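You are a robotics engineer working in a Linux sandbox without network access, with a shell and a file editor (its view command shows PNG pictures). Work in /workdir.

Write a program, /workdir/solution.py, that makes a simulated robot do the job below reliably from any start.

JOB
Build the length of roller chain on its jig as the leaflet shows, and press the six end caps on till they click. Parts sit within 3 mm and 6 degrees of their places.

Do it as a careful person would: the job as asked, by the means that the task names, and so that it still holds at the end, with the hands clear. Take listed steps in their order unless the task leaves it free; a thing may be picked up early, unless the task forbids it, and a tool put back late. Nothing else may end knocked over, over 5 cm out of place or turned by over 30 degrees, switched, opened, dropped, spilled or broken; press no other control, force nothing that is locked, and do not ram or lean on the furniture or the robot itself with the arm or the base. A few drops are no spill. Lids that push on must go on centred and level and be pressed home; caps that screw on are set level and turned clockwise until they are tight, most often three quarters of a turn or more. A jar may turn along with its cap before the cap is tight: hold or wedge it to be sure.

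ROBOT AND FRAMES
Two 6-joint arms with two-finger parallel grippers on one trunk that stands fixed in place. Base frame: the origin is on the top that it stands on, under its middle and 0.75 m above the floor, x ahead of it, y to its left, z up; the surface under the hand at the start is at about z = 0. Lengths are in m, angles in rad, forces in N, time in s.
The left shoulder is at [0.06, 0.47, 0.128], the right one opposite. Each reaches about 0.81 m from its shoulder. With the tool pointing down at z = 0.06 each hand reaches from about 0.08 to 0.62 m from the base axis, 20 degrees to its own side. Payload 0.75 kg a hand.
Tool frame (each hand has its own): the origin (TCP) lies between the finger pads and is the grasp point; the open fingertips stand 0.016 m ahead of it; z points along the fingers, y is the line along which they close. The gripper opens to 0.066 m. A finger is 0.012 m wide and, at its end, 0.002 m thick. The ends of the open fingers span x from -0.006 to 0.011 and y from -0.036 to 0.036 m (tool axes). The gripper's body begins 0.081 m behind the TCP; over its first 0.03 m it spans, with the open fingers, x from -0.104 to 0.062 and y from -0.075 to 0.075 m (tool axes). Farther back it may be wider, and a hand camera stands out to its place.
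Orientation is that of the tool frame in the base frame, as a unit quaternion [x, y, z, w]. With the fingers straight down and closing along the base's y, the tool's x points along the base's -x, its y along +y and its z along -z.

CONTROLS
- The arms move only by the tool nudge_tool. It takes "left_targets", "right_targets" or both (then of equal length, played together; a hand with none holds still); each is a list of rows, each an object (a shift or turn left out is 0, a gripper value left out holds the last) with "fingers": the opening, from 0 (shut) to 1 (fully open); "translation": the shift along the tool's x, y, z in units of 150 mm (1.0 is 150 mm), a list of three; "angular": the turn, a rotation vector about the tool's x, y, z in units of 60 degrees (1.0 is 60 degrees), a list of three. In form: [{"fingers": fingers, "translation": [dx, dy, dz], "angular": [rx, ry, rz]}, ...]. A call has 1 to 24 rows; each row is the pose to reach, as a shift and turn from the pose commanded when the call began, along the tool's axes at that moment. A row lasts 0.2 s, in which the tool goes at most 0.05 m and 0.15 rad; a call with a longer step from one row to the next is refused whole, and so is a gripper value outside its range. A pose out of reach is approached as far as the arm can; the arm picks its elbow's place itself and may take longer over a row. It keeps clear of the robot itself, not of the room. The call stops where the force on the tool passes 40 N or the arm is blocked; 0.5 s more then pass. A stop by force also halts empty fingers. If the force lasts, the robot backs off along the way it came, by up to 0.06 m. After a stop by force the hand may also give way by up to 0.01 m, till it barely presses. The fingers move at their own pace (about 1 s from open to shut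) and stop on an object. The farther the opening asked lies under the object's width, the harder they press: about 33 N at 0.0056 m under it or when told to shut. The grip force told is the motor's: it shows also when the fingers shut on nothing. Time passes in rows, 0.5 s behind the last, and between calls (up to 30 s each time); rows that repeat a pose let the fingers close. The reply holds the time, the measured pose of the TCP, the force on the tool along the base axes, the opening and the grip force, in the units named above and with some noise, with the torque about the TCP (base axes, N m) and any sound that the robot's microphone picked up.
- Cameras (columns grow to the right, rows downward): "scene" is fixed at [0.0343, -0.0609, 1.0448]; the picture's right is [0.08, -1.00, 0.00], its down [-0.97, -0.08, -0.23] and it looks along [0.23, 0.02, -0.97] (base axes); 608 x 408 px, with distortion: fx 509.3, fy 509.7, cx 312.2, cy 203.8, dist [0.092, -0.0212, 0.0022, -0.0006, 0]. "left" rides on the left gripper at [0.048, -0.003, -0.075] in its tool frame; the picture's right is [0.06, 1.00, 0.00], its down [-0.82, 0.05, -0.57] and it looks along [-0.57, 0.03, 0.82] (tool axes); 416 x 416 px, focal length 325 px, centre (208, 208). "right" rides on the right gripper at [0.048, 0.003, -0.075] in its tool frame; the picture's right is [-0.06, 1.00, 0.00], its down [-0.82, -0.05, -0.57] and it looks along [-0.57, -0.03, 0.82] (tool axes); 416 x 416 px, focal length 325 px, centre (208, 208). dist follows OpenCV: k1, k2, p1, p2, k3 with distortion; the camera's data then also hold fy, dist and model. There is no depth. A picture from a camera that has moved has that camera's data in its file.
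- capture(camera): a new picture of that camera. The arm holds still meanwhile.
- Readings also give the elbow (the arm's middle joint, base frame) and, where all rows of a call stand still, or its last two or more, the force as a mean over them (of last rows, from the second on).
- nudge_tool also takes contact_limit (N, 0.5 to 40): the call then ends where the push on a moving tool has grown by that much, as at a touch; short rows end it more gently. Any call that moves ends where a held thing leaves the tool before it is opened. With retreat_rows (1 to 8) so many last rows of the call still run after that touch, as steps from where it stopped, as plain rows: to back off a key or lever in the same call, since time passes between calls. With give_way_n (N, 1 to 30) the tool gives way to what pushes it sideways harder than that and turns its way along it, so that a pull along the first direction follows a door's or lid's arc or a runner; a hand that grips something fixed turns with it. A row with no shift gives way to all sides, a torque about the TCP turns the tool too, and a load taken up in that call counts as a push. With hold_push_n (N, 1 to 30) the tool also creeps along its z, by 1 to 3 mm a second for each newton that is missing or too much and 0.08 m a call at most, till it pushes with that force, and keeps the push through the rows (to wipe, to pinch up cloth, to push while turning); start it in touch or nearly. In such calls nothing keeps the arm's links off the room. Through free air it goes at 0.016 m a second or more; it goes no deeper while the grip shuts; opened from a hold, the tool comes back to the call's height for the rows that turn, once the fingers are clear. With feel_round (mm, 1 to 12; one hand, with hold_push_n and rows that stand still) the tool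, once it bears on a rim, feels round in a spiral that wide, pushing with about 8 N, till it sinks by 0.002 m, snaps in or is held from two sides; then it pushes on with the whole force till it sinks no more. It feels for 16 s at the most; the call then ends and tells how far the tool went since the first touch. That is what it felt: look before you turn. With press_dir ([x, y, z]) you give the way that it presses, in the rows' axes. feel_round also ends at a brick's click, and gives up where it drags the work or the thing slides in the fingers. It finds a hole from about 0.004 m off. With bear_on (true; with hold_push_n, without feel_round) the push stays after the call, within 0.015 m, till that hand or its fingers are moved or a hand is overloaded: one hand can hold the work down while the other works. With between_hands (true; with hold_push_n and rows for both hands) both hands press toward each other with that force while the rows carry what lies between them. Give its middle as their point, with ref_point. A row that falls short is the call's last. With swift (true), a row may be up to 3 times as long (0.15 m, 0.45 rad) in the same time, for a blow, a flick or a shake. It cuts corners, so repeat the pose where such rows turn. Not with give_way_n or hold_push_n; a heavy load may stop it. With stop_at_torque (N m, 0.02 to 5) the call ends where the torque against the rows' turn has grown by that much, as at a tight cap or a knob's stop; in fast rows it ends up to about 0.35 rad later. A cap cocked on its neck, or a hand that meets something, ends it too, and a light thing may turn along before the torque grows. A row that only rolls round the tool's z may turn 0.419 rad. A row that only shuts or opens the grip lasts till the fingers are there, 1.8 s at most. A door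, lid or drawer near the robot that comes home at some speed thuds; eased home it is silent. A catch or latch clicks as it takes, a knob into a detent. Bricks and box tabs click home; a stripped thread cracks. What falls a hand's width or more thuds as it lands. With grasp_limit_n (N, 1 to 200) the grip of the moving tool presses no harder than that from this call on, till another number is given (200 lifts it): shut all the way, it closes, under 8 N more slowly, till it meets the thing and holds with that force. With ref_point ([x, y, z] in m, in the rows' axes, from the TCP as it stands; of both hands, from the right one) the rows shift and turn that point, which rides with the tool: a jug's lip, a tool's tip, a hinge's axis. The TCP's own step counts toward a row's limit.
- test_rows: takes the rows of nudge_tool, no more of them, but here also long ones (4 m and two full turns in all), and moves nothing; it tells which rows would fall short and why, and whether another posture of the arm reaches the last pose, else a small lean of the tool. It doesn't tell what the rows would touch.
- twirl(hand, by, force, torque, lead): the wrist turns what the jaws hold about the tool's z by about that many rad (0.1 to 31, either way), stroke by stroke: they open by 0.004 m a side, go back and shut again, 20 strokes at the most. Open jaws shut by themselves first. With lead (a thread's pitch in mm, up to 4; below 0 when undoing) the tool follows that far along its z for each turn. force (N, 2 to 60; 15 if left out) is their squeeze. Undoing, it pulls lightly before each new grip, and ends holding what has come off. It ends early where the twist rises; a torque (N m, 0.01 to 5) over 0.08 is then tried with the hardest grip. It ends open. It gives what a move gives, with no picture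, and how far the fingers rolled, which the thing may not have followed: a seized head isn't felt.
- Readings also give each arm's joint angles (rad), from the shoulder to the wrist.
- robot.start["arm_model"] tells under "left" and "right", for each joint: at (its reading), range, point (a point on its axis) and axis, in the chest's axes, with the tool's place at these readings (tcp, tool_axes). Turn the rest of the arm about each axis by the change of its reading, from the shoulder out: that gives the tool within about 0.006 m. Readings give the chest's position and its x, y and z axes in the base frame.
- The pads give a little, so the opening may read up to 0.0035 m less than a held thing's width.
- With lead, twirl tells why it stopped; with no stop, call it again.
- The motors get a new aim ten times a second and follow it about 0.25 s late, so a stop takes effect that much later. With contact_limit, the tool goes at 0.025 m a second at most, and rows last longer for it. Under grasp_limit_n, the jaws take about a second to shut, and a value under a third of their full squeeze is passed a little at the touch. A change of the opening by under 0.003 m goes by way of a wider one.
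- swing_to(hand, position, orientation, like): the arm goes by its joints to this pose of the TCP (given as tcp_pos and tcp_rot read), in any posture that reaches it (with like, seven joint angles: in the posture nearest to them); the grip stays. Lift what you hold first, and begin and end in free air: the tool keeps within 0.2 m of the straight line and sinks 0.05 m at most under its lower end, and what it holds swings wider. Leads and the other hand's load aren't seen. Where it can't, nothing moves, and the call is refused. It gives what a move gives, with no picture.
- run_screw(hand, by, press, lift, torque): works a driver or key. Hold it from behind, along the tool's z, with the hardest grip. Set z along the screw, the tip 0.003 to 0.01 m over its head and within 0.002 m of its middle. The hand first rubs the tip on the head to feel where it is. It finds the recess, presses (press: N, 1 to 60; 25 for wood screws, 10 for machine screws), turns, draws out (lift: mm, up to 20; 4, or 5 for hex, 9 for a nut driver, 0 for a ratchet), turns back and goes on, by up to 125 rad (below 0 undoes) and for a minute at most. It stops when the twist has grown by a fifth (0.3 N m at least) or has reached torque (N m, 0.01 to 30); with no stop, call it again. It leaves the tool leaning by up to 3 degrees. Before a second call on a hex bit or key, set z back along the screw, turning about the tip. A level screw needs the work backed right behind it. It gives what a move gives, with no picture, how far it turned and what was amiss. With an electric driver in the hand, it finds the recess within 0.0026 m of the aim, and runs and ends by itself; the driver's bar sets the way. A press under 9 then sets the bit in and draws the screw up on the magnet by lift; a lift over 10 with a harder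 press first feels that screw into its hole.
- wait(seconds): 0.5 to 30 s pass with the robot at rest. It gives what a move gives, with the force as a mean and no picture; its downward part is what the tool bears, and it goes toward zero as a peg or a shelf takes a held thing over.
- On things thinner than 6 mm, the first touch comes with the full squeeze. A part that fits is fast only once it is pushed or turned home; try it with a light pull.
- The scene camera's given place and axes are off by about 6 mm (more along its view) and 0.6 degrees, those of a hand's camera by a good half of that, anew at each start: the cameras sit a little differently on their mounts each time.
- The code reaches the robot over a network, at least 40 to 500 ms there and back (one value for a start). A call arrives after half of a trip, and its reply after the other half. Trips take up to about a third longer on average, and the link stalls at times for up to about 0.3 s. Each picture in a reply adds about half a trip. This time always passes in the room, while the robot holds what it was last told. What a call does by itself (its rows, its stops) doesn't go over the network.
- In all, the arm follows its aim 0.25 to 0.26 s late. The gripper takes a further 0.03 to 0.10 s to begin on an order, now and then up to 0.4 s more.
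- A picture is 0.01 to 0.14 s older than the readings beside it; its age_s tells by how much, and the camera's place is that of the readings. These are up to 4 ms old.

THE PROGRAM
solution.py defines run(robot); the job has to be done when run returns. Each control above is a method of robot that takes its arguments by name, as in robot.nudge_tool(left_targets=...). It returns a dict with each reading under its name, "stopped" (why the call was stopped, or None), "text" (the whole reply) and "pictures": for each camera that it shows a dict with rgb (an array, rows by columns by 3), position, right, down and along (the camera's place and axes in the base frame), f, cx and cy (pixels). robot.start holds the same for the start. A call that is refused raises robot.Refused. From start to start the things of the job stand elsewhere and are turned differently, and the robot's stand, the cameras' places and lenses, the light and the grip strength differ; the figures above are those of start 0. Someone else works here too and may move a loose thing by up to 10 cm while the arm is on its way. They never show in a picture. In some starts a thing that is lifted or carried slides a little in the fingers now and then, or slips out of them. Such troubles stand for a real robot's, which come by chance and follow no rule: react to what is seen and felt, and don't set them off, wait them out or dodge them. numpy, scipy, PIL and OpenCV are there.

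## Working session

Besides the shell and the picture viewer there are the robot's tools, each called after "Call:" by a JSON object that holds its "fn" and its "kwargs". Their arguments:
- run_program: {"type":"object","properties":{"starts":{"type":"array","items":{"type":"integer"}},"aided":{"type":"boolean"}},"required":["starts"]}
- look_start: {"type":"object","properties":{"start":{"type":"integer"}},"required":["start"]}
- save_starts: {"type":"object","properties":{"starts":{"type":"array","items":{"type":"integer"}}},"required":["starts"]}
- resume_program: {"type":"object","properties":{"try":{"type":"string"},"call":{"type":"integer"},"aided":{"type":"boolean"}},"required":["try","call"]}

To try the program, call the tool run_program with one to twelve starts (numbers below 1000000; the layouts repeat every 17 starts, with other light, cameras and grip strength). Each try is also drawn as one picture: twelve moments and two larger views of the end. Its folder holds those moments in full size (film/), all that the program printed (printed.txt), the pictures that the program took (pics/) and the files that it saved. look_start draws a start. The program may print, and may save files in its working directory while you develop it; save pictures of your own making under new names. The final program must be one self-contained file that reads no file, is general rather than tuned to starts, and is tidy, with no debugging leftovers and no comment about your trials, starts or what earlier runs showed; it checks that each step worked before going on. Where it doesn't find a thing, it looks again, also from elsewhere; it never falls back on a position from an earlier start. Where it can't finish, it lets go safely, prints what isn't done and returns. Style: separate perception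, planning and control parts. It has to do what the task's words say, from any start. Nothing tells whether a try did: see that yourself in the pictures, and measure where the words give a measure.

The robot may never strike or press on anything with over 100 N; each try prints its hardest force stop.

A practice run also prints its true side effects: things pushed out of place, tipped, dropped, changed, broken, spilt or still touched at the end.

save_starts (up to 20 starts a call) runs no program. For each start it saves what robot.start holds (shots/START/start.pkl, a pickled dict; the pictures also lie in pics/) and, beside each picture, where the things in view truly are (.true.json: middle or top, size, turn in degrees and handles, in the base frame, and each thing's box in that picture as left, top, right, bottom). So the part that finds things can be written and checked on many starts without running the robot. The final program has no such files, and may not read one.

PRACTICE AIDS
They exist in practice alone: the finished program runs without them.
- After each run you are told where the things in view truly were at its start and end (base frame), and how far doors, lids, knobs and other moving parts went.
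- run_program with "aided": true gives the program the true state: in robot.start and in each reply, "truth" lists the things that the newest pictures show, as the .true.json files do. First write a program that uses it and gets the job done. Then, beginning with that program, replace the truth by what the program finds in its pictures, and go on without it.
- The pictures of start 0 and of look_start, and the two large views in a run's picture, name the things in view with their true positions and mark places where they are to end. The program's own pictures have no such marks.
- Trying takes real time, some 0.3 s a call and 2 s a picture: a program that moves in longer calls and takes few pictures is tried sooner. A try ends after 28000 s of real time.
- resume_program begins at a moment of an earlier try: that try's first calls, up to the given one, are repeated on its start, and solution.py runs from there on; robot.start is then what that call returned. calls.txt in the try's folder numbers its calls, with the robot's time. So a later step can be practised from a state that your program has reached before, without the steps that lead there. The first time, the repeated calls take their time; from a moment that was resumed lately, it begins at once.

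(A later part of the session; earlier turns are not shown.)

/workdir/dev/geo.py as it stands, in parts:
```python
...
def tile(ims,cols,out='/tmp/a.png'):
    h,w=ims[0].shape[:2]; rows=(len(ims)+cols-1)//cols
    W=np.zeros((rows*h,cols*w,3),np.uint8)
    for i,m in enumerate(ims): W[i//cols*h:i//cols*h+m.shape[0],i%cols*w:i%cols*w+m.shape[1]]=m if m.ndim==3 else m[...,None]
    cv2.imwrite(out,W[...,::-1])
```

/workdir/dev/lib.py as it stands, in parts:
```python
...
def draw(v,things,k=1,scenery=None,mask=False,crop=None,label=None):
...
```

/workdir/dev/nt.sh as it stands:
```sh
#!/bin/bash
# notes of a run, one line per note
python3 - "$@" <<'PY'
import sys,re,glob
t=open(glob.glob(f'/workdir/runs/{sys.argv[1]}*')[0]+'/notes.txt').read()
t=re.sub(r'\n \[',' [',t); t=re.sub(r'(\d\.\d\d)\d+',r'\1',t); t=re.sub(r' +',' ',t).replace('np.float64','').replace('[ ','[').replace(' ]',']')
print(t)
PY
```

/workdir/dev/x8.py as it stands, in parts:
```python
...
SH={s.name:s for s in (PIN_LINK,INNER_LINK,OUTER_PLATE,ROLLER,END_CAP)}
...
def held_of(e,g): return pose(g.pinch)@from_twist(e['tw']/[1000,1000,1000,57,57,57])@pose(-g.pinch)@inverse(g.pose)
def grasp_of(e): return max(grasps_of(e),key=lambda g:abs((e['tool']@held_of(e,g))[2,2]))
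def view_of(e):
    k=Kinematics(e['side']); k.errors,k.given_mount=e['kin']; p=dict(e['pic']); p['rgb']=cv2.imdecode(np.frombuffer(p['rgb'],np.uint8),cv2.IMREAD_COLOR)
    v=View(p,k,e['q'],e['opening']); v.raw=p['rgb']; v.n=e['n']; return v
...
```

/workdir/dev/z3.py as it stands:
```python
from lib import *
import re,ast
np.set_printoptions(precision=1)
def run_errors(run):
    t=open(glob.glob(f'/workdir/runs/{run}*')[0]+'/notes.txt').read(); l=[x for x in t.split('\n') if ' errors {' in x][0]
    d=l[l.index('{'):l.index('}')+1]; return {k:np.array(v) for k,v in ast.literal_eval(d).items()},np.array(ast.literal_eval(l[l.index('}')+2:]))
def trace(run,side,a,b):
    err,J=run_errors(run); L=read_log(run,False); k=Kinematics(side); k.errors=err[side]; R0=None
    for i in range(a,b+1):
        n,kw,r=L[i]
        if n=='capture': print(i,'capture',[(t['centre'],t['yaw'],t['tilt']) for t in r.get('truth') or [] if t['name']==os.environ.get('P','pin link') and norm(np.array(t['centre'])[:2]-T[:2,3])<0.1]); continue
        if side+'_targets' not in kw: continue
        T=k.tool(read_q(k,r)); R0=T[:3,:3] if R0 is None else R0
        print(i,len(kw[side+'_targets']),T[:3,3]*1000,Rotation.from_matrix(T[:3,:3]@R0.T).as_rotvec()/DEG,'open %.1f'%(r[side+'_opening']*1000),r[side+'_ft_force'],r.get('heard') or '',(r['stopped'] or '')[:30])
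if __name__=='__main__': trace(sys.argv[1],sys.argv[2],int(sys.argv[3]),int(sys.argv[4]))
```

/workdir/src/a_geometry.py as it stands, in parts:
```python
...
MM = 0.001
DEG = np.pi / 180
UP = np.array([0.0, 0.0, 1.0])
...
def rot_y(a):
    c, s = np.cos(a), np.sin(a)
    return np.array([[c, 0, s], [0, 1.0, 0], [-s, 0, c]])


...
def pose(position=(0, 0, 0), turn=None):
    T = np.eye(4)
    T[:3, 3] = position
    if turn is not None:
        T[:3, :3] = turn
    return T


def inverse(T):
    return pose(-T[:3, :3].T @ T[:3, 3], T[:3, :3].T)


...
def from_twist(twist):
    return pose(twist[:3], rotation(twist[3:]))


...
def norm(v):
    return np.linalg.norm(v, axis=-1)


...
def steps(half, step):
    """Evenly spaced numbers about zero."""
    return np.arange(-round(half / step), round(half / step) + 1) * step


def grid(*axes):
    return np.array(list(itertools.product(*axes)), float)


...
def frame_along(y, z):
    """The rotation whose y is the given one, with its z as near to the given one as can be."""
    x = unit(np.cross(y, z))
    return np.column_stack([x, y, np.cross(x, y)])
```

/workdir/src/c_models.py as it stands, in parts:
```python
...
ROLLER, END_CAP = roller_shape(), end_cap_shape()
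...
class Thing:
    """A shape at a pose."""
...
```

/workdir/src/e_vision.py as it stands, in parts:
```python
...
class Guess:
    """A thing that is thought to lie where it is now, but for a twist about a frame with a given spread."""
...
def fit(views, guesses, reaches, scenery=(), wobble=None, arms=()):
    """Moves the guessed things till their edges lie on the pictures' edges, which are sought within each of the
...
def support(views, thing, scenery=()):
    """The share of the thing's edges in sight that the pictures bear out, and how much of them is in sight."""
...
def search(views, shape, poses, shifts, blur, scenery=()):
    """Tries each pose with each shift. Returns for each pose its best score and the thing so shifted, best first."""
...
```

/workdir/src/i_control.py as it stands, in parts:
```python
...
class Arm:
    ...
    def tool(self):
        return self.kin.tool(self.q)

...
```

```bash
cd /workdir; cat src/j_hand.py src/k_job.py
```

```text
# ======================================================================================================
# Control: what a hand can do
# ======================================================================================================

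PARKED = np.array([0.29, 0.45, 0.3])
LOOK_HEIGHT = 0.205
PAD_GIVE = 1.2 * MM
ENTERED = 4.5 * MM          # a part that has gone down so far is past the pins' tips or the holes' chamfers
# Where to try next, beside the slot, when a part doesn't go on.
ENTRY_SHIFTS = np.vstack([np.zeros((3, 3)), 1.6 * MM * circle(np.array([0, 3, 1, 4, 2, 5]) * 60 * DEG),
                          3 * MM * circle(np.array([0, 4, 2, 6, 1, 5, 3, 7]) * 45 * DEG)])


class Setback(Exception):
    """A step didn't work out."""


def expect(condition, complaint):
    if not condition:
        raise Setback(complaint)


def feet(shape, T):
    """The points of a part that first meet the jig or the pins when it comes down to this pose."""
    return np.array([[x * MM, 0, shape.high[2] * (T[2, 2] < -0.5)] for x in ([0] if shape.round else [PIN_X, -PIN_X])])


class Hand(Arm):
    """An arm that looks about, takes parts up and puts them down."""

    def __init__(self, rig, kinematics):
        super().__init__(rig, kinematics)
        self.held = self.grasp = None       # the part in the fingers, as a Thing in the tool's frame, and how it is held
        self.parked = False

    def rise(self):
        postures = rise(self.kin, self.q, hand_balls(self.opening, self.held), CLEAR_HEIGHT + 0.01)
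        if len(postures) > 2:
            expect(self.follow(in_rows(self.kin, postures, 0.012)), 'stopped on the way up')

    def travel(self, goals, things, opening=FULL_OPENING):
        """Goes to the first of these postures to which there is a free way. Returns whether there was one."""
        self.rise()
        for q in goals:
            path = route(self.kin, self.q, q, hand_balls(self.opening if self.held else opening, self.held), things)
            if path is not None:
                self.parked = False
                expect(self.follow(path, None if self.held else opening), 'stopped on the way')
                return True
        return False

    def come_down(self, T, things, opening):
        """Travels to above this pose and goes straight down to it."""
        q = self.kin.solve(T)
        expect(q is not None, 'out of reach')
        postures = rise(self.kin, q, hand_balls(opening, self.held), CLEAR_HEIGHT + 0.01)[::-1]
        expect(self.travel(postures[:1], things, opening), 'no free way')
        expect(self.follow(in_rows(self.kin, postures, 0.015)), 'stopped on the way down')

    def park(self, things):
        q = self.kin.solve(pose(PARKED * [1, -self.kin.sign, 1], hand_turn(0, 0)))
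        expect(self.parked or self.travel([q], things), 'no free way')
        self.parked = True

    def look_at(self, target, things, earlier, height=LOOK_HEIGHT, **options):
        """A list with a view of the target from a new side; empty if there is no place to look from."""
        earlier = [view for view in earlier if norm(view.eye - target) < SIGHT_RANGE and view.shows(target[None])[0]]
        places = itertools.islice(viewpoints(self.kin, self.q, target, height, things, earlier, **options), 3)
        return [self.look()] if self.travel(places, things) else []

    def look_round(self, target, things, **options):
        views = self.look_at(target, things, [], **options)
        return views + self.look_at(target, things, views, **options)

    def settle(self, goal, points, above=4 * MM, below=0.0):
        """Comes to just above the goal, aims the points at their places and lowers them to it, or beyond."""
        expect(self.line(shifted(goal, (above + 6 * MM) * UP), 6 * MM) and self.line(shifted(goal, above * UP), 2 * MM),
               'stopped close to the goal')
        self.aim(goal, points)
        expect(self.dip(shifted(goal, -below * UP), points), 'stopped at the goal')

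    def take(self, goal, grasp, shape):
        """Closes the open fingers on the part at this pose of the tool. A part that is taken with the very
        fingertips lies flat on something, and they go down till they touch that."""
        pads = grasp.pinch + np.outer([0.5, -0.5], [0, max(grasp.width, 0.03), 0])
        self.settle(goal, pads)
        for _ in range(2):
            miss = self.miss(goal, pads).mean(0)
            if 1.5 * MM < abs(miss[2]) < 6 * MM or norm(miss[:2]) > 2.2 * MM:
                self.aim(goal, pads)
                self.dip(goal, pads)
        expect(norm(self.miss(goal, pads).mean(0)) < 3.5 * MM, 'the fingers do not get down to the %s' % shape.name)
        if grasp.at_tips:
            self.dip(shifted(goal, -3.5 * MM * UP), pads)
            self.relax()
        wide = self.opening
        self.set_fingers(0)
        note('take', 'miss', self.miss(goal, pads).mean(0) * 1000, 'open', self.opening * 1000)
        if abs(self.opening + PAD_GIVE - grasp.width) > 2.5 * MM:
            self.set_fingers(wide)
            raise Setback('the fingers did not close on the %s' % shape.name)
        self.held, self.grasp = Thing(shape, inverse(grasp.pose)), grasp

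    def still_holds(self):
        return self.held is not None and abs(self.opening + PAD_GIVE - self.grasp.width) < 4 * MM

    def look_at_load(self):
        """Finds how the part lies in the fingers. Returns whether the picture shows it."""
        expect(self.still_holds(), 'the %s has left the fingers' % self.held.shape.name)
        seen = in_hand(self.look(), self.held, self.grasp.pinch)
        note('in hand', round(seen.share, 2), to_twist(pose(-self.grasp.pinch) @ seen.pose @ self.grasp.pose @ pose(self.grasp.pinch)) * [1000, 1000, 1000, 57, 57, 57])
        if seen.share > DOUBTFUL:
            self.held = seen
        return seen.share > DOUBTFUL

    def check_hold(self):
        expect(self.look_at_load(), 'the %s does not show in the fingers' % self.held.shape.name)

    def goal(self, T, height=0.0):
        """The tool's pose that puts the held part so far above this pose."""
        return shifted(T, height * UP) @ inverse(self.held.pose)

    def feet(self, T):
        """The held part's feet, in the tool's frame."""
        return carry(self.held.pose, feet(self.held.shape, T))

    def height_over(self, T):
        """How far the held part's highest foot is above where this pose has it."""
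        return self.miss(self.goal(T), self.feet(T))[:, 2].max()

    def enter(self, T, depth):
        """Starts the held part on the pins, or in the holes, that begin so far above this pose."""
        for shift in ENTRY_SHIFTS:
            entry = shifted(T, shift + depth * UP)
            self.settle(self.goal(entry), self.feet(T), 3 * MM, 7 * MM)
            note('dip', self.miss(self.goal(entry), self.feet(T)) * 1000)
            if self.height_over(entry) > -ENTERED - MM:
                self.dip(self.goal(entry, -12 * MM), self.feet(T))
            self.check_hold()
            note('enter', shift[:2] * 1000, self.miss(self.goal(entry), self.feet(T)) * 1000)
            if self.height_over(entry) < -ENTERED:
                return
            self.line(shifted(self.tool, 14 * MM * UP), 4 * MM)
            self.check_hold()
        raise Setback('the %s does not go on' % self.held.shape.name)

    def slide_down(self, goal):
        """Goes down to this pose of the tool, for as long as what it bears on gives way."""
        start = self.tool[2, 3] - goal[2, 3]
        for level in np.linspace(start, 0, max(int(np.ceil(start / 0.016)), 0) + 1)[1:]:
            free = self.line(shifted(goal, level * UP), 4 * MM, touching=True)
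            if not free or self.tool[2, 3] - goal[2, 3] > level + 8 * MM:
                break
        note('slid', start * 1000, self.miss(goal, np.zeros((1, 3)))[0] * 1000)

    def press(self, goal, most):
        """Presses beyond the goal, harder each time, till a click is heard. Returns whether it was."""
        for beyond in np.arange(2 * MM, most, 3 * MM):
            if self.rig.clicks or not self.line(shifted(goal, -beyond * UP), 2 * MM, touching=True):
                break
        note('press', beyond * 1000, self.miss(goal, np.zeros((1, 3)))[0] * 1000)
        return self.rig.clicks > 0

    def release(self, opening):
        self.relax()
        self.set_fingers(opening)
        self.held = None
        self.rise()


# ======================================================================================================
# The job
# ======================================================================================================

# What to keep clear of before the table has been seen: the parts, and wherever the leaflet and the wall may be.
UNSEEN_PARTS = Thing(block_shape('parts', 700, 1400, 165), pose([0.3, 0, 0]))
UNSEEN_LEAFLET = Thing(block_shape('leaflet', 300, 640, 340), pose([0.41, 0, 0], rot_y(12 * DEG)) @ pose([0.15, 0, 0]))
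WALL = block_shape('wall', 1500, 200, 1000)
SWEEP = [(0.45, 0.54), (0.3, 0.54), (0.21, 0.54), (0.21, 0.42), (0.3, 0.42), (0.45, 0.42), (0.45, 0.3), (0.3, 0.3),
         (0.17, 0.33), (0.07, 0.28), (0.15, 0.18), (0.3, 0.18), (0.45, 0.18), (0.45, 0.06), (0.3, 0.06), (0.15, 0.06)]
MOST_SETBACKS, MOST_SEARCHES, MOST_MOVES = 5, 2, 45
SEATED, SURELY_SEATED = 0.17, 0.3


class Job:
    def __init__(self, robot):
        self.robot, self.rig = robot, Rig(robot, Hand)
        self.hands = self.rig.arms
        self.kins = [hand.kin for hand in self.hands]
        self.scene = None
        self.shunned = []           # the poses of the tool at which something went wrong
        self.latest = None          # the part that was last set down on its way, and its slot
        self.doubted = []           # the things that have seemed to be gone from their places

    def obstacles(self, unsure=False):
        if self.scene is None:
            return [UNSEEN_PARTS, UNSEEN_LEAFLET, Thing(WALL, pose([0.3, 0.72, 0]))]
        return self.scene.things + [Thing(WALL, pose([0.3, self.scene.jig.pose[1, 3] + 0.78, 0]))] \
            + [UNSEEN_PARTS] * unsure + [UNSEEN_LEAFLET] * (self.scene.leaflet is None)

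    def use(self, kin):
        """The hand of this arm, once the other one is out of its way."""
        for hand in self.hands:
            if hand.kin is not kin:
                hand.park(self.obstacles())
        return self.hands[self.kins.index(kin)]

    def look_over(self, targets, views):
        """Adds a view of each target, taken by the nearer hand."""
        for kin in self.kins:
            for target in targets:
                if (target[1] < 0) == (kin.side == 'right'):
                    views += self.use(kin).look_at(target, self.obstacles(True), views)

    def look_round(self, kin, target, **options):
        """Views of the target from two sides, by this arm's camera or, if that cannot get there, by the other's."""
        views = []
        for kin in sorted(self.kins, key=lambda other: other is not kin):
            views = views or self.use(kin).look_round(target, self.obstacles(), **options)
        return views

    def calibrate(self, views):
        """Finds the jig and the arms' errors, with more views of the jig from all sides."""
        sightings = [(view, local) for view in views if abs(view.eye[1]) < 0.35
                     for local in [sight_jig(view)] if local is not None]
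        expect(sightings, 'the jig does not show')
        for kin, turn in itertools.product(self.kins, range(9)):
            jig = rough_calibration(sightings, self.kins)
            for view in views:
                view.place(view.nudge)
            for view in self.use(kin).look_at(carry(jig.pose, [0.02 * (-1) ** turn, 0, 0.02]), self.obstacles(),
                                              [view for view in views if view.kin is kin],
                                              LOOK_HEIGHT + 0.045 * (turn % 3 == 2), tilts=(5, 20, 35, 48), roll_worth=0.5):
                views.append(view)
                sightings += [(view, local) for local in [sight_jig(view)] if local is not None]
        jig = rough_calibration(sightings, self.kins)
        fine_calibration(views, [jig], self.kins)
        scene = Scene(jig)
        scene.find_fixtures(views)
        fine_calibration(views, scene.fixtures, self.kins)
        shares = [support([view for view, _ in sightings if view.kin is kin], jig)[0] for kin in self.kins]
        note('calibrated', len(sightings), shares, jig.pose[:3, 3] * 1000, heading(jig.pose) / DEG)
        expect(min(shares) > SURE, 'the views of the jig do not agree')
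        self.scene = Scene(jig)
        note('errors', {kin.side: kin.errors.tolist() for kin in self.kins}, jig.pose.tolist())

    def survey(self):
        """Finds out where everything is."""
        jitter = CHANCE.uniform(-0.02, 0.02, 2) * bool(self.scene)
        views = []
        self.look_over([np.r_[(spot + jitter) * [1, side], 0] for side in (1, -1) for spot in SWEEP], views)
        if self.scene is None:
            self.calibrate(views)
        scene = self.scene
        scene.find_fixtures(views)
        scene.forget_moved_parts(views)
        scene.find_parts(views)
        for slot in scene.due:
            if slot.tried and scene.lacks(slot.shape):
                slot.filled = self.seat_score(slot) > SURELY_SEATED
        for _ in range(MOST_SEARCHES):
            note('found', [sum(part.shape is step[0] for part in scene.loose) for step in STEPS], len(scene.trays))
            if scene.complete:
                break
            self.look_over([spot for spot in scene.spots(views)[:4] for _ in range(2)] + scene.blind_spots(views)[:6], views)
            scene.find_parts(views)
            scene.find_odd_parts(views)

    def plan(self):
        """The next move, planned for the part as it shows from close by, and those views of it."""
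        move = plan_step(self.kins, self.scene, self.obstacles(), self.shunned, self.latest)
        expect(move is not None, 'no %s is found within reach' % self.scene.due[0].shape.name)
        if move.part in self.scene.slots:
            move.part = self.scene.vacate(move.part)
        part, slot, before = move.part, move.slot, move.part.pose
        views = self.look_round(move.kin, part.middle, tilts=(14, 26, 38))
        strays = [thing for thing in self.scene.strays(views) if thing not in self.doubted]
        self.doubted += strays
        expect(not strays, 'something has moved: ' + ', '.join(thing.shape.name for thing in strays))
        expect(views and self.scene.follow(views, part), 'the %s is not where it was' % part.shape.name)
        note('side', round(part.share, 2), to_twist(inverse(before) @ part.pose) * [1000, 1000, 1000, 57, 57, 57])
        if norm(carry(before, part.shape.corners) - carry(part.pose, part.shape.corners)).max() > 4 * MM:
            move = plan_part(self.kins, part, slot, [], self.obstacles(), self.shunned)
            expect(move.kin is not None, 'the %s cannot be reached' % part.shape.name)
        return move, views

    def pick(self, hand, move, views):
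        part, hold = move.part, move.start.hold(move.kin, move.grasp)
        grip = inverse(move.start.pose) @ hold.pose @ move.grasp.pose
        self.shunned.append((hand.side, part.pose @ grip))
        hand.come_down(shifted(part.pose @ grip, 0.028 * UP), self.obstacles(), hold.opening)
        close, before = hand.look(), part.pose
        self.scene.follow(views + [close], part)
        share, amount = support([close], part, self.scene.things)
        note('close', round(part.share, 2), round(share, 2), int(amount), to_twist(inverse(before) @ part.pose) * [1000, 1000, 1000, 57, 57, 57])
        expect(share > DOUBTFUL or amount < 15, 'the %s is not where it was' % part.shape.name)
        hand.take(part.pose @ grip, move.grasp, part.shape)
        self.scene.loose.remove(part)
        expect(hand.line(shifted(hand.tool, 0.028 * UP), 4 * MM), 'stopped while lifting')
        self.shunned.pop()

    def bring(self, hand, move):
        """Brings the held part over the move's end. Returns the hold there, as the part now lies in the fingers."""
        hold = move.end.hold(move.kin, move.grasp)
        hand.come_down(hand.goal(hold.pose, move.end.lift), self.obstacles(), hand.opening)
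        expect(hand.look_at_load() or move.end.slot is None, 'the %s does not show in the fingers' % hand.held.shape.name)
        hold = move.end.try_hold(hand.kin, hold.pose, inverse(hand.held.pose), hold.opening, 2 * MM)
        expect(hold.pose is not None, 'the %s lies badly in the fingers' % hand.held.shape.name)
        return hold

    def set_down(self, hand, move):
        hold = self.bring(hand, move)
        hand.settle(hand.goal(hold.pose, hold.short), hand.feet(hold.pose), below=1.5 * MM)
        part = Thing(hand.held.shape, hold.pose)
        self.scene.loose.append(part)
        hand.release(hold.opening)
        return part

    def insert(self, hand, move):
        slot = move.slot
        slot.tried, slot.checked = True, False
        self.shunned.append((hand.side, hand.goal(move.end.hold(move.kin, move.grasp).pose)))
        hold = self.bring(hand, move)
        self.rig.clicks = 0
        hand.enter(hold.pose, slot.depth)
        self.shunned.pop()
        slot.filled = True
        if slot.shape is END_CAP:
            slot.home = hand.press(hand.goal(hold.pose), 15 * MM)
        else:
            hand.slide_down(hand.goal(hold.pose, hold.short or -1.5 * MM))
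        hand.release(hold.opening)

    def seat_score(self, slot):
        """Looks from two sides how well a part shows on the slot's seat."""
        kin = min(self.hands, key=lambda hand: hand.parked).kin
        return self.scene.seat_score(self.look_round(kin, slot.middle, tilts=(38, 50), across=slot.pose[:3, 0]), slot)

    def press_home(self, slot):
        move = plan_press(self.kins, slot, self.obstacles())
        if move.kin is not None:
            hand, hold = self.use(move.kin), move.end.hold(move.kin, move.grasp)
            seated = hold.pose @ move.grasp.pose
            note('PRESS', slot.name, hand.side, round(move.cost, 1), hold.short * 1000)
            hand.come_down(shifted(seated, move.end.lift * UP), self.obstacles(), 0.0)
            self.rig.clicks = 0
            hand.settle(shifted(seated, (slot.depth + 2 * MM) * UP), move.grasp.pinch[None])
            hand.slide_down(shifted(seated, (hold.short or -4 * MM) * UP))
            if slot.shape is END_CAP:
                slot.home = hand.press(seated, 24 * MM)
            hand.release(0.0)

    def check(self, slot):
        """Sees that the part in the slot is on its seat, and that a cap has clicked; presses on it if not."""
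        for pressed in range(3):
            seated = self.seat_score(slot) > SEATED
            slot.home = seated and (slot.home or slot.shape is not END_CAP)
            if slot.home or pressed == 2:
                break
            self.press_home(slot)
        slot.filled, slot.checked = seated, True
        expect(slot.filled, '%s is not in its place' % slot.name)

    def move_part(self):
        move, views = self.plan()
        hand = self.use(move.kin)
        note('MOVE', move.slot.name, hand.side, round(move.cost, 1), move.part.middle * 1000, 'slot' if move.end.slot else move.end.pose[:3, 3] * 1000, 'w', move.grasp.width * 1000, 'lean', round(np.arccos(-move.grasp.pose[2, 2]) / DEG), 'at', carry(move.grasp.pose, move.grasp.pinch) * 1000, 'deep', move.grasp.pinch[2] * 1000)
        self.pick(hand, move, views)
        if move.end.slot is None:
            self.latest = self.set_down(hand, move), move.slot
        else:
            self.insert(hand, move)

    def recover(self):
        """Gets the hands empty and clear."""
        for hand in self.hands:
            hand.relax()
            if hand.still_holds():
                hand.rise()
                move = plan_set_down(hand.kin, hand.held, hand.grasp.width, hand.tool, self.obstacles())
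                expect(move.kin is not None, 'no place to set the %s down' % hand.held.shape.name)
                self.set_down(hand, move)
            hand.held = None
            hand.rise()

    def build(self):
        self.survey()
        for _ in range(MOST_MOVES):
            for slot in self.scene.slots:
                if slot.filled and not slot.checked:
                    self.check(slot)
            if not self.scene.due:
                break
            self.move_part()

    def finish(self):
        self.recover()
        for hand in self.hands:
            hand.park(self.obstacles())

    def attempt(self, *actions):
        """Takes the actions in turn. Returns whether all of them worked out."""
        try:
            for action in actions:
                action()
            return True
        except (Setback, self.robot.Refused) as setback:
            print('Setback:', setback)
            note('SETBACK', setback)
            return False

    def run(self):
        any(self.attempt(self.recover, self.build) for _ in range(MOST_SETBACKS))
        any(self.attempt(self.finish) for _ in range(3))
        undone = [slot.name for slot in self.scene.slots if not slot.home] if self.scene else ['the whole chain']
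        print('Not done: ' + ', '.join(undone) if undone else 'The chain is built.')


def run(robot):
    Job(robot).run()
```

```bash
cd /workdir/dev; cat x8.py; cat lib.py; ls /tmp/*.pkl | head -50; cat x1.py x5.py
```

```text
from lib import *
SH={s.name:s for s in (PIN_LINK,INNER_LINK,OUTER_PLATE,ROLLER,END_CAP)}
D=pickle.load(open('/tmp/inhand.pkl','rb'))
def grasps_of(e):
    return [g for g in GRASPS[SH[e['name']]] if abs(g.width*1000-e['w'])<0.1 and round(np.arccos(-g.pose[2,2])/DEG)==e['lean'] and norm(carry(g.pose,g.pinch)*1000-e['at'])<0.2 and abs(g.pinch[2]*1000-e['deep'])<0.1]
def held_of(e,g): return pose(g.pinch)@from_twist(e['tw']/[1000,1000,1000,57,57,57])@pose(-g.pinch)@inverse(g.pose)
def grasp_of(e): return max(grasps_of(e),key=lambda g:abs((e['tool']@held_of(e,g))[2,2]))
def view_of(e):
    k=Kinematics(e['side']); k.errors,k.given_mount=e['kin']; p=dict(e['pic']); p['rgb']=cv2.imdecode(np.frombuffer(p['rgb'],np.uint8),cv2.IMREAD_COLOR)
    v=View(p,k,e['q'],e['opening']); v.raw=p['rgb']; v.n=e['n']; return v
if __name__=='__main__':
  import collections; np.set_printoptions(precision=1)
  G=collections.defaultdict(list)
  for e in D:
    if e['truth'] is None: continue
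    g=grasp_of(e); T=e['tool']@held_of(e,g); tilt=np.arccos(abs(T[2,2]))/DEG; tt=min(e['truth']['tilt'],180-e['truth']['tilt'])
    d=(carry(T,SH[e['name']].middle)-e['truth']['centre'])*1000
    G[e['name'],e['lean']].append((abs(tilt-tt),abs(e['tw'][4])))
    if abs(tilt-tt)>2.6 : print(e['run'],e['n'],e['name'],e['lean'],e['share'],e['tw'],'tilt %.1f true %d'%(tilt,tt),d)
  for k in sorted(G):
    if k[0]=='roller': a=np.array(G[k]); print(k,len(a),np.percentile(a[:,0],[50,90,100]),np.percentile(a[:,1],[50,90,100]))
"""Loads the sources into this namespace, plus helpers for logs."""
import sys, glob, pickle, time, os
sys.path.insert(0,'/workdir/dev')
for _f in sorted(glob.glob('/workdir/src/*.py')): exec(compile(open(_f).read(),_f,'exec'))
from geo import tile
note=lambda *a: None
np.set_printoptions(suppress=True,linewidth=200,precision=2)
CAL10 = dict(left=[2.9,-0.5,-1.3,1.4,0.5,0.7, -0.8,1.4,5.4,10.7,7.5,-3.5, 5.3,1.3,2.3,2.5,-5.5,0.1],
           right=[-2.7,1.3,0,0.5,-1.6,0.5, 10.6,-12.5,-2.5,-49.7,25.4,16.5, 2.3,1.9,1.2,-4.4,13.0,0.9])
def cam_pose(p):
    return pose(p['position'],Rotation.from_matrix(np.array([p['right'],p['down'],p['along']]).T).as_matrix())
def read_q(kin,r):
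    s=kin.side
    return kin.refine(np.delete(r[s+'_joint angles'],2),np.array(r[s+'_tcp_pos']),Rotation.from_quat(r[s+'_tcp_rot']).as_matrix(),0.001)
def old_views(run,kins=None):
    L=pickle.load(open(f'/workdir/runs/{run}/log.pkl','rb'))
    if kins is None:
        kins={s:Kinematics(s) for s in SIDES}
        st=L[0][2] if 'left' in L[0][2].get('pictures',{}) else pickle.load(open('/workdir/shots/%s/start.pkl'%run.split('start')[1],'rb'))
        for s,k in kins.items(): k.given_mount=inverse(k.read_pose(read_q(k,st)))@cam_pose(st['pictures'][s])
    out=[]; last=L[0][2]
    for i,(n,kw,r) in enumerate(L):
        if n=='capture':
            s=kw['camera']
            if s=='scene': continue
            k=kins[s]; p=r['pictures'][s]; T=cam_pose(p)@inverse(k.given_mount)
            v=View(p,k,k.refine(read_q(k,last),T[:3,3],T[:3,:3],0.0001),last[s+'_opening']); v.truth=r.get('truth'); v.n=i; v.opening=last[s+'_opening']; v.raw=p['rgb']; out.append(v)
        elif 'left_tcp_pos' in r: last=r
    return kins,out
def draw(v,things,k=1,scenery=None,mask=False,crop=None,label=None):
    im=cv2.resize(getattr(v,'raw',v.rgb),None,fx=k,fy=k,interpolation=cv2.INTER_CUBIC)
    if mask:
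        m=cv2.resize(v.free,None,fx=k,fy=k,interpolation=cv2.INTER_NEAREST); im[cv2.morphologyEx(m,cv2.MORPH_GRADIENT,np.ones((2,2),np.uint8))>0]=(255,0,0)
    for t in things:
        for u in v.project(carry(t.pose,v.edges(t,things if scenery is None else scenery)[0])): cv2.circle(im,tuple(np.round(((u+0.5)*k-0.5)*16).astype(int)),8 if k<2 else 14,(0,255,0),-1,cv2.LINE_AA,4)
    if crop is not None:
        c=np.clip((v.project(np.array(crop[0]))*k).astype(int),crop[1]//2,416*k-crop[1]//2); h=crop[1]//2
        im=im[c[1]-h:c[1]+h,c[0]-h:c[0]+h]
    im=np.ascontiguousarray(im[::-1,::-1])
    cv2.putText(im,str(getattr(v,'n','')) if label is None else label,(3,14),0,0.5,(255,0,0),1)
    return im
def read_log(run,decode=True):
    d=run if os.path.isdir(run) else glob.glob(f'/workdir/runs/{run}*')[0]
    f=open(d+'/log.pkl','rb'); L=[]
    while True:
        try: n,kw,r=pickle.load(f)
        except Exception: return L
        if decode:
            for p in r['pictures'].values(): p['rgb']=cv2.imdecode(np.frombuffer(p['rgb'],np.uint8),cv2.IMREAD_COLOR)
        L.append((n,kw,r))
def log_views(run,errors=None):
    L=read_log(run); st=L[0][2]; kins={s:Kinematics(s) for s in SIDES}; out=[]; last=st; truth={}
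    for s,k in kins.items():
        k.given_mount=inverse(k.read_pose(read_q(k,st)))@cam_pose(st['pictures'][s])
        if errors is not None: k.errors=errors[s]
    for i,(n,kw,r) in enumerate(L):
        for t in r.get('truth') or []: truth[(t['name'],round(t['centre'][0]*100),round(t['centre'][1]*100))]=t
        if n=='capture' and kw['camera']!='scene':
            s=kw['camera']; k=kins[s]; p=r['pictures'][s]; T=cam_pose(p)@inverse(k.given_mount)
            v=View(p,k,k.refine(read_q(k,last),T[:3,3],T[:3,:3],0.0001),last[s+'_opening']); v.truth=r.get('truth'); v.n=i; v.raw=p['rgb']; out.append(v)
        elif 'left_tcp_pos' in r: last=r
    return kins,out,list(truth.values())
def top(a): return np.ascontiguousarray(a[::-1,::-1])
def survey(n):
    d=glob.glob(f'/workdir/runs/01[56]_start{n}')[0]
    err,J=pickle.load(open(d+'/cal.pkl','rb'))
    kins,V,truth=log_views(d,err)
    return kins,V,truth,Thing(JIG,J)
def survey2(n):
    d=glob.glob(f'/workdir/runs/01[56]_start{n}')[0]
    err,P=pickle.load(open(f'/tmp/cal2_{n}.pkl','rb'))
    kins,V,truth=log_views(d,err)
    return kins,V,truth,[Thing(s,T) for s,T in zip((JIG,PLATE_TRAY,ROLLER_TRAY,LEAFLET),P)]
/tmp/aims_018_start10.pkl
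/tmp/aims_018_start115.pkl
/tmp/c10.pkl
/tmp/cal10.pkl
/tmp/cal2_102.pkl
/tmp/cal2_103.pkl
/tmp/cal2_104.pkl
/tmp/cal2_105.pkl
/tmp/cal2_106.pkl
/tmp/cal2_107.pkl
/tmp/cal2_108.pkl
/tmp/cal2_109.pkl
/tmp/cal2_110.pkl
/tmp/cal2_111.pkl
/tmp/cal2_112.pkl
/tmp/cal2_113.pkl
/tmp/cal2_114.pkl
/tmp/cal2_115.pkl
/tmp/cal2_116.pkl
/tmp/cal2_117.pkl
/tmp/cal2_118.pkl
/tmp/cal3_103.pkl
/tmp/hands_018_start10.pkl
/tmp/hands_018_start115.pkl
/tmp/inhand.pkl
/tmp/lean.pkl
/tmp/matches.pkl
/tmp/sc_019_start121_0_112.pkl
/tmp/sc_019_start122_375_449.pkl
/tmp/sc_019_start122_375_485.pkl
/tmp/sc_019_start127_0_112.pkl
/tmp/sc_019_start127_192_260.pkl
/tmp/sc_019_start127_374_443.pkl
/tmp/sc_019_start127_374_476.pkl
/tmp/sc_019_start127_511_583.pkl
/tmp/scene_102.pkl
/tmp/scene_103.pkl
/tmp/scene_104.pkl
/tmp/scene_105.pkl
/tmp/scene_106.pkl
/tmp/scene_107.pkl
/tmp/scene_108.pkl
/tmp/scene_109.pkl
/tmp/scene_110.pkl
/tmp/scene_111.pkl
/tmp/scene_112.pkl
/tmp/scene_113.pkl
/tmp/scene_114.pkl
/tmp/scene_115.pkl
/tmp/scene_116.pkl
"""Builds the scene offline from a range of a run's views and dumps it."""
from lib import *
from z3 import run_errors
SH={s.name:s for s in (PIN_LINK,INNER_LINK,OUTER_PLATE,ROLLER,END_CAP,PLATE_TRAY,ROLLER_TRAY,LEAFLET)}
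def views_range(run,a,b):
    err,J=run_errors(run); L=read_log(run,False); st=L[0][2]; kins={s:Kinematics(s) for s in SIDES}; out=[]; last=st
    for s,k in kins.items():
        k.given_mount=inverse(k.read_pose(read_q(k,st)))@cam_pose(st['pictures'][s]); k.errors=err[s]
    for i,(n,kw,r) in enumerate(L):
        if n=='capture' and a<=i<=b:
            s=kw['camera']; k=kins[s]; p=r['pictures'][s]; p['rgb']=cv2.imdecode(np.frombuffer(p['rgb'],np.uint8),cv2.IMREAD_COLOR); T=cam_pose(p)@inverse(k.given_mount)
            v=View(p,k,k.refine(read_q(k,last),T[:3,3],T[:3,:3],0.0001),last[s+'_opening']); v.truth=r.get('truth'); v.n=i; v.raw=p['rgb']; out.append(v)
        elif 'left_tcp_pos' in r: last=r
    return list(kins.values()),out,J
def scene_of(run,a,b,filled=()):
    kins,V,J=views_range(run,a,b); sc=Scene(Thing(JIG,J)); f=f'/tmp/sc_{run}_{a}_{b}.pkl'
    for i in filled: sc.slots[i].filled=True
    if os.path.exists(f):
        F,Lo=pickle.load(open(f,'rb')); sc.trays=[Thing(SH[n],T) for n,T in F if n!='leaflet']; sc.leaflet=[Thing(SH[n],T) for n,T in F if n=='leaflet'][0]; sc.loose=[Thing(SH[n],T) for n,T in Lo]
    else:
        sc.find_fixtures(V); sc.find_parts(V)
        pickle.dump(([(t.shape.name,t.pose) for t in sc.trays+[sc.leaflet]],[(t.shape.name,t.pose) for t in sc.loose]),open(f,'wb'))
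    return kins,V,sc
if __name__=='__main__':
    t=time.time(); kins,V,sc=scene_of(sys.argv[1],int(sys.argv[2]),int(sys.argv[3]),map(int,sys.argv[4:]))
    print([sum(p.shape is s[0] for p in sc.loose) for s in STEPS],time.time()-t); print(np.array(sc.spots(V)[:10])*1000)
import sys; sys.path.insert(0,'/workdir/dev')
from w1 import *
from x1 import scene_of
np.set_printoptions(precision=1)
def show(m):
    if m.kin is None: print('NONE'); return
    a,b=m.start.hold(m.kin,m.grasp),m.end.hold(m.kin,m.grasp); ta,tb=a.pose@m.grasp.pose,b.pose@m.grasp.pose
    print('%-13s %-5s cost %.1f (g%.1f a%.1f b%.1f) from %s to %s lean %.0f/%.0f w %.0f open %.0f d %.0f short %.0f at %s'%(m.slot.name,m.kin.side,m.cost,m.grasp.cost,a.cost,b.cost,np.round(m.part.middle*1000),'slot' if m.end.slot else np.round(m.end.pose[:3,3]*1000),np.arccos(-ta[2,2])/DEG,np.arccos(-tb[2,2])/DEG,m.grasp.width*1000,a.opening*1000,m.grasp.pinch[2]*1000,b.short*1000,carry(m.grasp.pose,m.grasp.pinch)*1000))
if __name__=='__main__':
  kins,sc,Q=load_state('019_start119',591)
  p=[t for t in sc.loose if t.shape is INNER_LINK and t.middle[1]>0][0]
  for dy in (0,0.0015,0.003):
    q=Thing(p.shape,shifted(p.pose,[0,dy,0])); t=time.time(); show(plan_part(kins,q,sc.due[0],sc.slots,[t for t in sc.things if t is not p],[])); print(time.time()-t)
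  kins,V,sc=scene_of('019_start127',192,260,(1,))
  for i in range(2): sc.find_odd_parts(V); print([(t.shape.name,t.middle*1000,round(t.share,2),round(np.arccos(t.pose[2,2])/DEG)) for t in sc.loose if t.share])
  for p in sc.loose:
    if p.middle[1]>0.45: t=time.time(); show(plan_part(kins,p,[s for s in sc.slots if s.shape is p.shape][0],sc.slots,sc.things,[])); print(time.time()-t)
```

```bash
cd /workdir/dev; time python x8.py; cat x7.py
```

```text
019_start128 300 inner link 30 0.65 [-0.6 -0.2  2.1 -0.  -1.2 -0.3] tilt 1.8 true 5 [ 0.5  2.8 -0. ]
019_start128 308 inner link 30 0.65 [-0.5 -0.2  2.   0.1 -1.6 -0.3] tilt 2.3 true 5 [ 1.3  3.1 -0.4]
019_start130 504 roller 35 0.83 [ 2.   0.2  0.5  0.3 13.4 -0.1] tilt 13.2 true 1 [ 1.1 14.4  2. ]
022_start140 583 roller 45 0.75 [-1.3 -0.3  5.5  1.1  8.2 -0.6] tilt 9.1 true 1 [-0.7  9.8 -3.6]
022_start140 588 roller 45 0.78 [-1.3 -0.5  5.4  1.5  8.2 -0.6] tilt 1.4 true 11 [-1.4  8.6 -4.7]
022_start140 630 roller 45 0.79 [-1.  -0.2  2.2 -0.1  8.4 -0. ] tilt 8.0 true 1 [-0.7  7.3 -0.7]
022_start140 639 roller 45 0.81 [-0.8 -0.1  1.7 -0.1  8.2  0. ] tilt 1.3 true 10 [-1.1  7.3 -1.4]
022_start142 170 pin link 45 0.74 [ 3.2 -0.1 -1.6 -5.1 -4.  -5.4] tilt 3.9 true 1 [-2.3 -0.9 -0.2]
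022_start150 680 roller 25 0.73 [ -2.2  -0.3  -0.7  -0.1 -13.3   0.1] tilt 14.1 true 1 [ -2.5 -12.2   0.3]
022_start150 692 roller 25 0.61 [ -2.2  -0.4  -0.6  -0.1 -13.1   0.2] tilt 0.7 true 12 [ -2.  -12.7  -2.9]
022_start151 602 roller 35 0.75 [ 1.1 -0.6  0.   0.6 14.  -0.5] tilt 13.5 true 3 [-2.1 10.2  2.5]
022_start151 617 roller 35 0.81 [ 0.2 -0.7 -0.4  0.6  7.7 -0.6] tilt 8.6 true 12 [-2.4  5.2  0.2]
('roller', 5) 90 [0.4 0.9 1.2] [0.6 1.8 2.4]
('roller', 15) 60 [0.4 0.8 1.2] [0.6 1.4 1.9]
('roller', 25) 20 [ 0.6  2.2 13.1] [ 0.2  2.  13.3]
('roller', 35) 28 [ 0.7  2.3 12.2] [ 0.2  3.5 14. ]
('roller', 45) 30 [0.3 7.1 9.6] [0.9 8.2 8.4]
('roller', 75) 2 [0.5 0.5 0.6] [1.  1.3 1.4]
"""Dataset of in-hand pictures: /tmp/inhand.pkl"""
from x1 import *
import re,subprocess
TN={'roller':'conveyor roller'}
out=[]
for d in sorted(glob.glob('/workdir/runs/019_start*')+glob.glob('/workdir/runs/02[2-9]_start*')):
    run=os.path.basename(d); t=subprocess.run(['./nt.sh',run],capture_output=True,text=True).stdout
    if ' errors {' not in t: continue
    err,J=run_errors(run); L=read_log(run,False); st=L[0][2]; K={s:Kinematics(s) for s in SIDES}
    for s,k in K.items(): k.given_mount=inverse(k.read_pose(read_q(k,st)))@cam_pose(st['pictures'][s]); k.errors=err[s]
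    for l in t.split('\n'):
        m=re.match(r'#(\d+) MOVE (.*) \d (left|right) .* w (\S+) lean (\d+) at \[(.*)\] deep (\S+)',l)
        if m: mv=dict(n0=int(m[1]),name=m[2],side=m[3],w=float(m[4]),lean=int(m[5]),at=[float(x) for x in m[6].split()],deep=float(m[7])); first=True
        m=re.match(r'#(\d+) in hand (\S+) \[(.*)\]',l)
        if m:
            n=int(m[1]); k=K[mv['side']]; r=L[n][2]; last=[x[2] for x in L[:n] if 'left_tcp_pos' in x[2]][-1]; p=r['pictures'][mv['side']]
            T=cam_pose(p)@inverse(k.given_mount); q=k.refine(read_q(k,last),T[:3,3],T[:3,:3],0.0001); tool=k.tool(q)
            tr=[x for x in r.get('truth') or [] if x['name']==TN.get(mv['name'],mv['name']) and norm(np.array(x['centre'])-tool[:3,3])<0.075]
            tr=min(tr,key=lambda x:norm(np.array(x['centre'])-tool[:3,3]),default=None)
            out.append(dict(mv,run=run,n=n,first=first,share=float(m[2]),tw=np.array([float(x) for x in m[3].split()]),pic=p,q=q,opening=last[mv['side']+'_opening'],kin=(k.errors,k.given_mount),truth=tr,tool=tool,J=J)); first=False
pickle.dump(out,open('/tmp/inhand.pkl','wb')); print(len(out))
real	0m1.008s
user	0m0.996s
sys	0m0.190s
```

```bash
cd /workdir/dev; cat > y1.py <<'E'
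from x8 import *
ims=[]
for run,n in (('019_start130',504),('022_start140',583),('022_start150',680),('022_start151',602)):
    e=[e for e in D if e['run']==run and e['n']==n][0]; g=grasp_of(e); v=view_of(e)
    ims.append(draw(v,[Thing(ROLLER,v.tool@inverse(g.pose))],1,mask=True))
    ims.append(draw(v,[Thing(ROLLER,v.tool@held_of(e,g))],1,mask=True))
tile(ims,4)
E
python y1.py; grep -n "def tile" -A8 geo.py
```

```text
24:def tile(ims,cols,out='/tmp/a.png'):
25-    h,w=ims[0].shape[:2]; rows=(len(ims)+cols-1)//cols
26-    W=np.zeros((rows*h,cols*w,3),np.uint8)
27-    for i,m in enumerate(ims): W[i//cols*h:i//cols*h+m.shape[0],i%cols*w:i%cols*w+m.shape[1]]=m if m.ndim==3 else m[...,None]
28-    cv2.imwrite(out,W[...,::-1])
```

View /tmp/a.png

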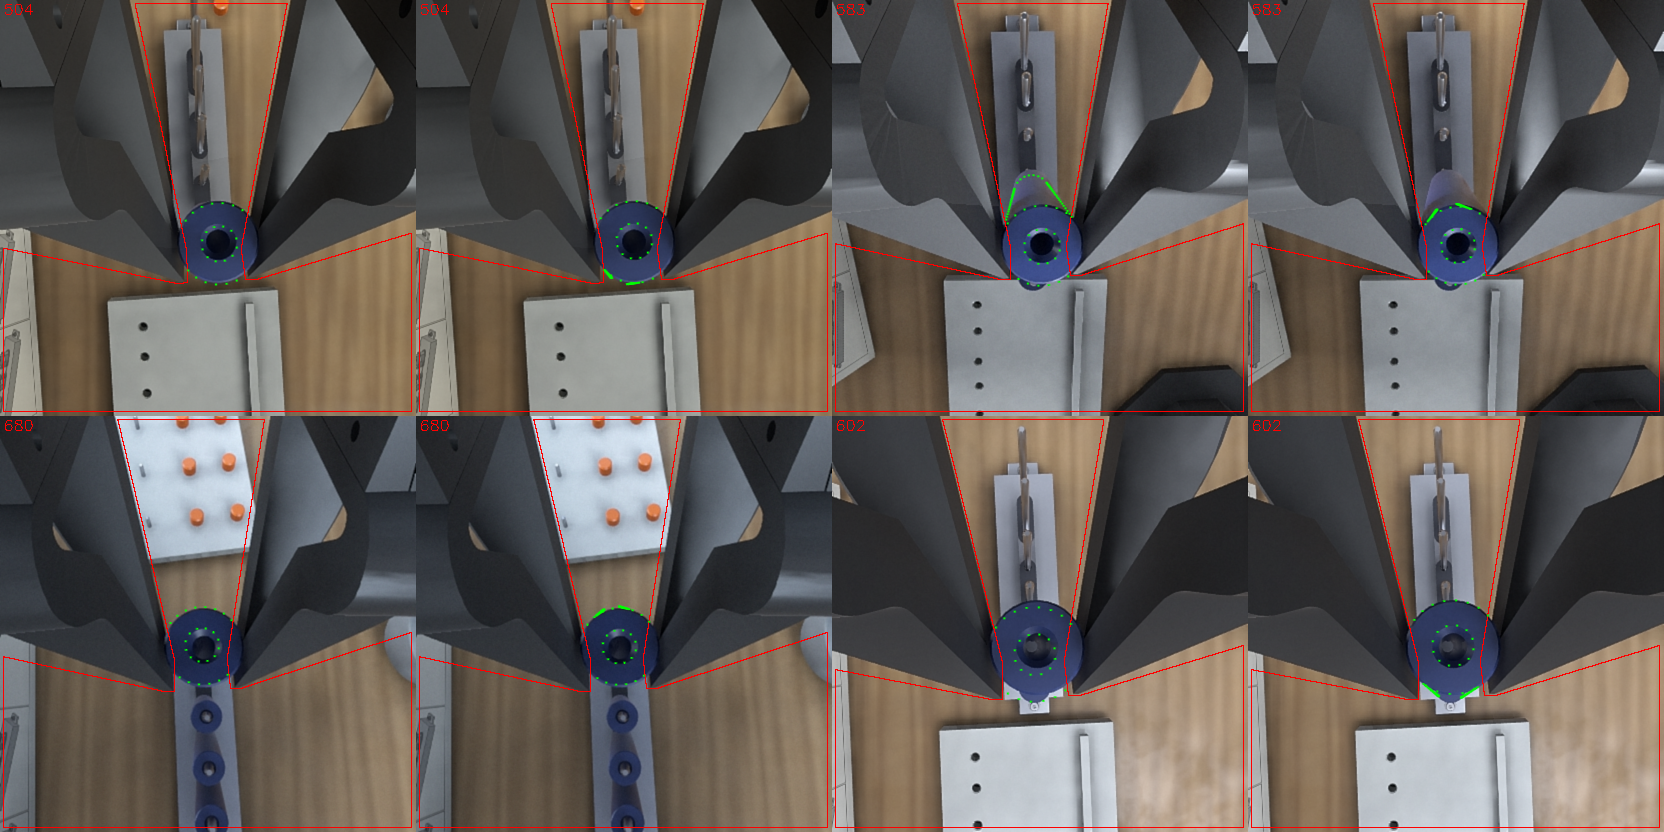

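```bash
cd /workdir/dev; cat > y2.py <<'E'
from x8 import *
np.set_printoptions(precision=1)
for e in D:
    if e['first'] and (norm(e['tw'][:3])>4 or norm(e['tw'][3:])>4): print(e['run'],e['n'],e['name'],e['lean'],e['w'],e['deep'],e['share'],e['tw'],None if e['truth'] is None else e['truth']['tilt'])
import collections
print(collections.Counter((e['name'],e['lean']) for e in D if e['first']))
E
python y2.py
```

```text
019_start122 626 pin link 75 37.1 4.0 0.76 [-9.3 -0.4 -2.   0.5 -0.6  0.2] 2
019_start124 624 roller 5 20.5 4.0 0.68 [ 1.5 -0.3  6.8  0.5 -1.7  0. ] 1
019_start128 678 roller 15 20.5 4.0 0.76 [ 7.2  0.3 13.6  0.5 -1.4  1. ] 1
019_start129 212 pin link 15 37.1 15.0 0.52 [ -2.1   0.2 -11.9  -1.6  -6.4  -1.4] 9
019_start130 504 roller 35 20.5 4.0 0.83 [ 2.   0.2  0.5  0.3 13.4 -0.1] 1
019_start130 612 roller 5 20.5 4.0 0.71 [ 0.8 -0.2 -4.2  0.8 -0.6  0.2] 1
022_start138 689 roller 5 20.5 4.0 0.7 [ 3.1  0.5 -4.9  0.3 -1.6  0.9] 1
022_start139 510 roller 15 20.5 4.0 0.74 [ 4.   0.5 11.4 -0.2 -0.1  0.2] 1
022_start140 630 roller 45 20.5 4.0 0.79 [-1.  -0.2  2.2 -0.1  8.4 -0. ] 1
022_start142 170 pin link 45 37.1 4.0 0.74 [ 3.2 -0.1 -1.6 -5.1 -4.  -5.4] 1
022_start144 336 pin link 65 37.1 14.5 0.75 [ -2.1   0.1   0.5   2.7 -26.7   1.4] 27
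022_start150 175 pin link 45 37.1 4.0 0.76 [ 0.9 -0.3 -0.2 -3.2 -0.1 -4.3] 1
022_start150 680 roller 25 20.5 4.0 0.73 [ -2.2  -0.3  -0.7  -0.1 -13.3   0.1] 1
022_start151 602 roller 35 20.5 4.0 0.75 [ 1.1 -0.6  0.   0.6 14.  -0.5] 3
022_start151 773 roller 45 20.5 9.5 0.78 [ 1.4  0.1 -1.1 -0.6  4.2  0.1] 176
022_start152 334 inner link 45 47.4 13.5 0.72 [ 0.1  0.1  4.2  0.1  2.  -0.1] 2
Counter({('end cap', 0): 51, ('roller', 5): 42, ('roller', 15): 29, ('pin link', 35): 27, ('pin link', 45): 25, ('outer plate', 20): 23, ('end cap', 10): 20, ('end cap', 20): 18, ('outer plate', 0): 14, ('outer plate', 30): 12, ('roller', 35): 12, ('roller', 45): 12, ('end cap', 30): 11, ('inner link', 0): 10, ('inner link', 35): 10, ('pin link', 25): 9, ('roller', 25): 9, ('inner link', 45): 8, ('outer plate', 10): 7, ('pin link', 50): 5, ('inner link', 15): 5, ('inner link', 30): 5, ('pin link', 15): 3, ('pin link', 55): 2, ('pin link', 105): 2, ('outer plate', 40): 2, ('pin link', 65): 2, ('end cap', 40): 2, ('pin link', 75): 1, ('inner link', 55): 1, ('roller', 75): 1, ('inner link', 25): 1, ('inner link', 65): 1})
```

```bash
cd /workdir/dev; cat > y3.py <<'E'
"""Trials of in_hand with synthetic slips -> /tmp/trials_K.pkl"""
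from x8 import *
K=int(sys.argv[1]); R=np.random.default_rng(K)
def trials_of(view,held,pinch):
    expected, axes = view.tool @ held.pose, view.tool[:3, :3]
    about = view.tool @ pose(pinch, frame_along([0, 1, 0], held.pose[:3, 2] + 0.01 * UP))
    poses = [about @ pose(turn=rot_y(turn)) @ inverse(about) @ expected for turn in steps(24, 2) * DEG]
    slides = grid(steps(12 * MM, 1.2 * MM), [0], steps(12 * MM, 1.2 * MM)) @ axes.T
    found=search([view], held.shape, poses, slides, 2.5)
    slid=search([view], held.shape, [expected], slides, 2.5)[0][1]
    trials = [Thing(held.shape, expected), slid] + [part for _, part in found[:3]]+ [part for _, part in sorted(found,key=lambda f:-f[1].evidence)[:3]]
    out=[]
    for part in trials:
        fit([view], [Guess(part, [1.5 * MM, 0.5 * MM, 1.5 * MM, 0.015, 0.03, 0.06], about)], (7, 5, 3, 2, 1.5))
        sh,am=support([view], part); out.append((sh,am,inverse(view.tool) @ part.pose))
    return out
res=[]
for i,e in enumerate(D):
    if i%2!=K: continue
    if e['name']=='end cap' and i%8>1: continue
    g=grasp_of(e); ref=held_of(e,g); sh=SH[e['name']]
    if e['name']=='roller' and abs(e['tw'][4])>3:
        if not e['first']: continue
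        tw=e['tw'].copy(); tw[3:]=0; ref=None
    v=view_of(e)
    cases=[('real',inverse(g.pose))] if e['first'] else []
    if ref is not None:
        P=pose(g.pinch)
        for kind in ('slide','turn'):
            d=np.array([R.uniform(-9,9)*MM,0,R.uniform(-9,9)*MM,0,0 if kind=='slide' else R.uniform(4,22)*DEG*R.choice([-1,1]),0])
            if sh.high[2]<0.05: d[:3]*=0.4
            cases.append((kind,P@from_twist(d)@inverse(P)@ref))
    for kind,held in cases: res.append(dict(i=i,kind=kind,held=held,ref=ref,pinch=g.pinch,trials=trials_of(v,Thing(sh,held),g.pinch)))
pickle.dump(res,open(f'/tmp/trials_{K}.pkl','wb'))
E
export OMP_NUM_THREADS=1; time (python y3.py 0 & python y3.py 1; wait)
```

```text
real	2m37.433s
user	4m47.801s
sys	0m5.192s
```

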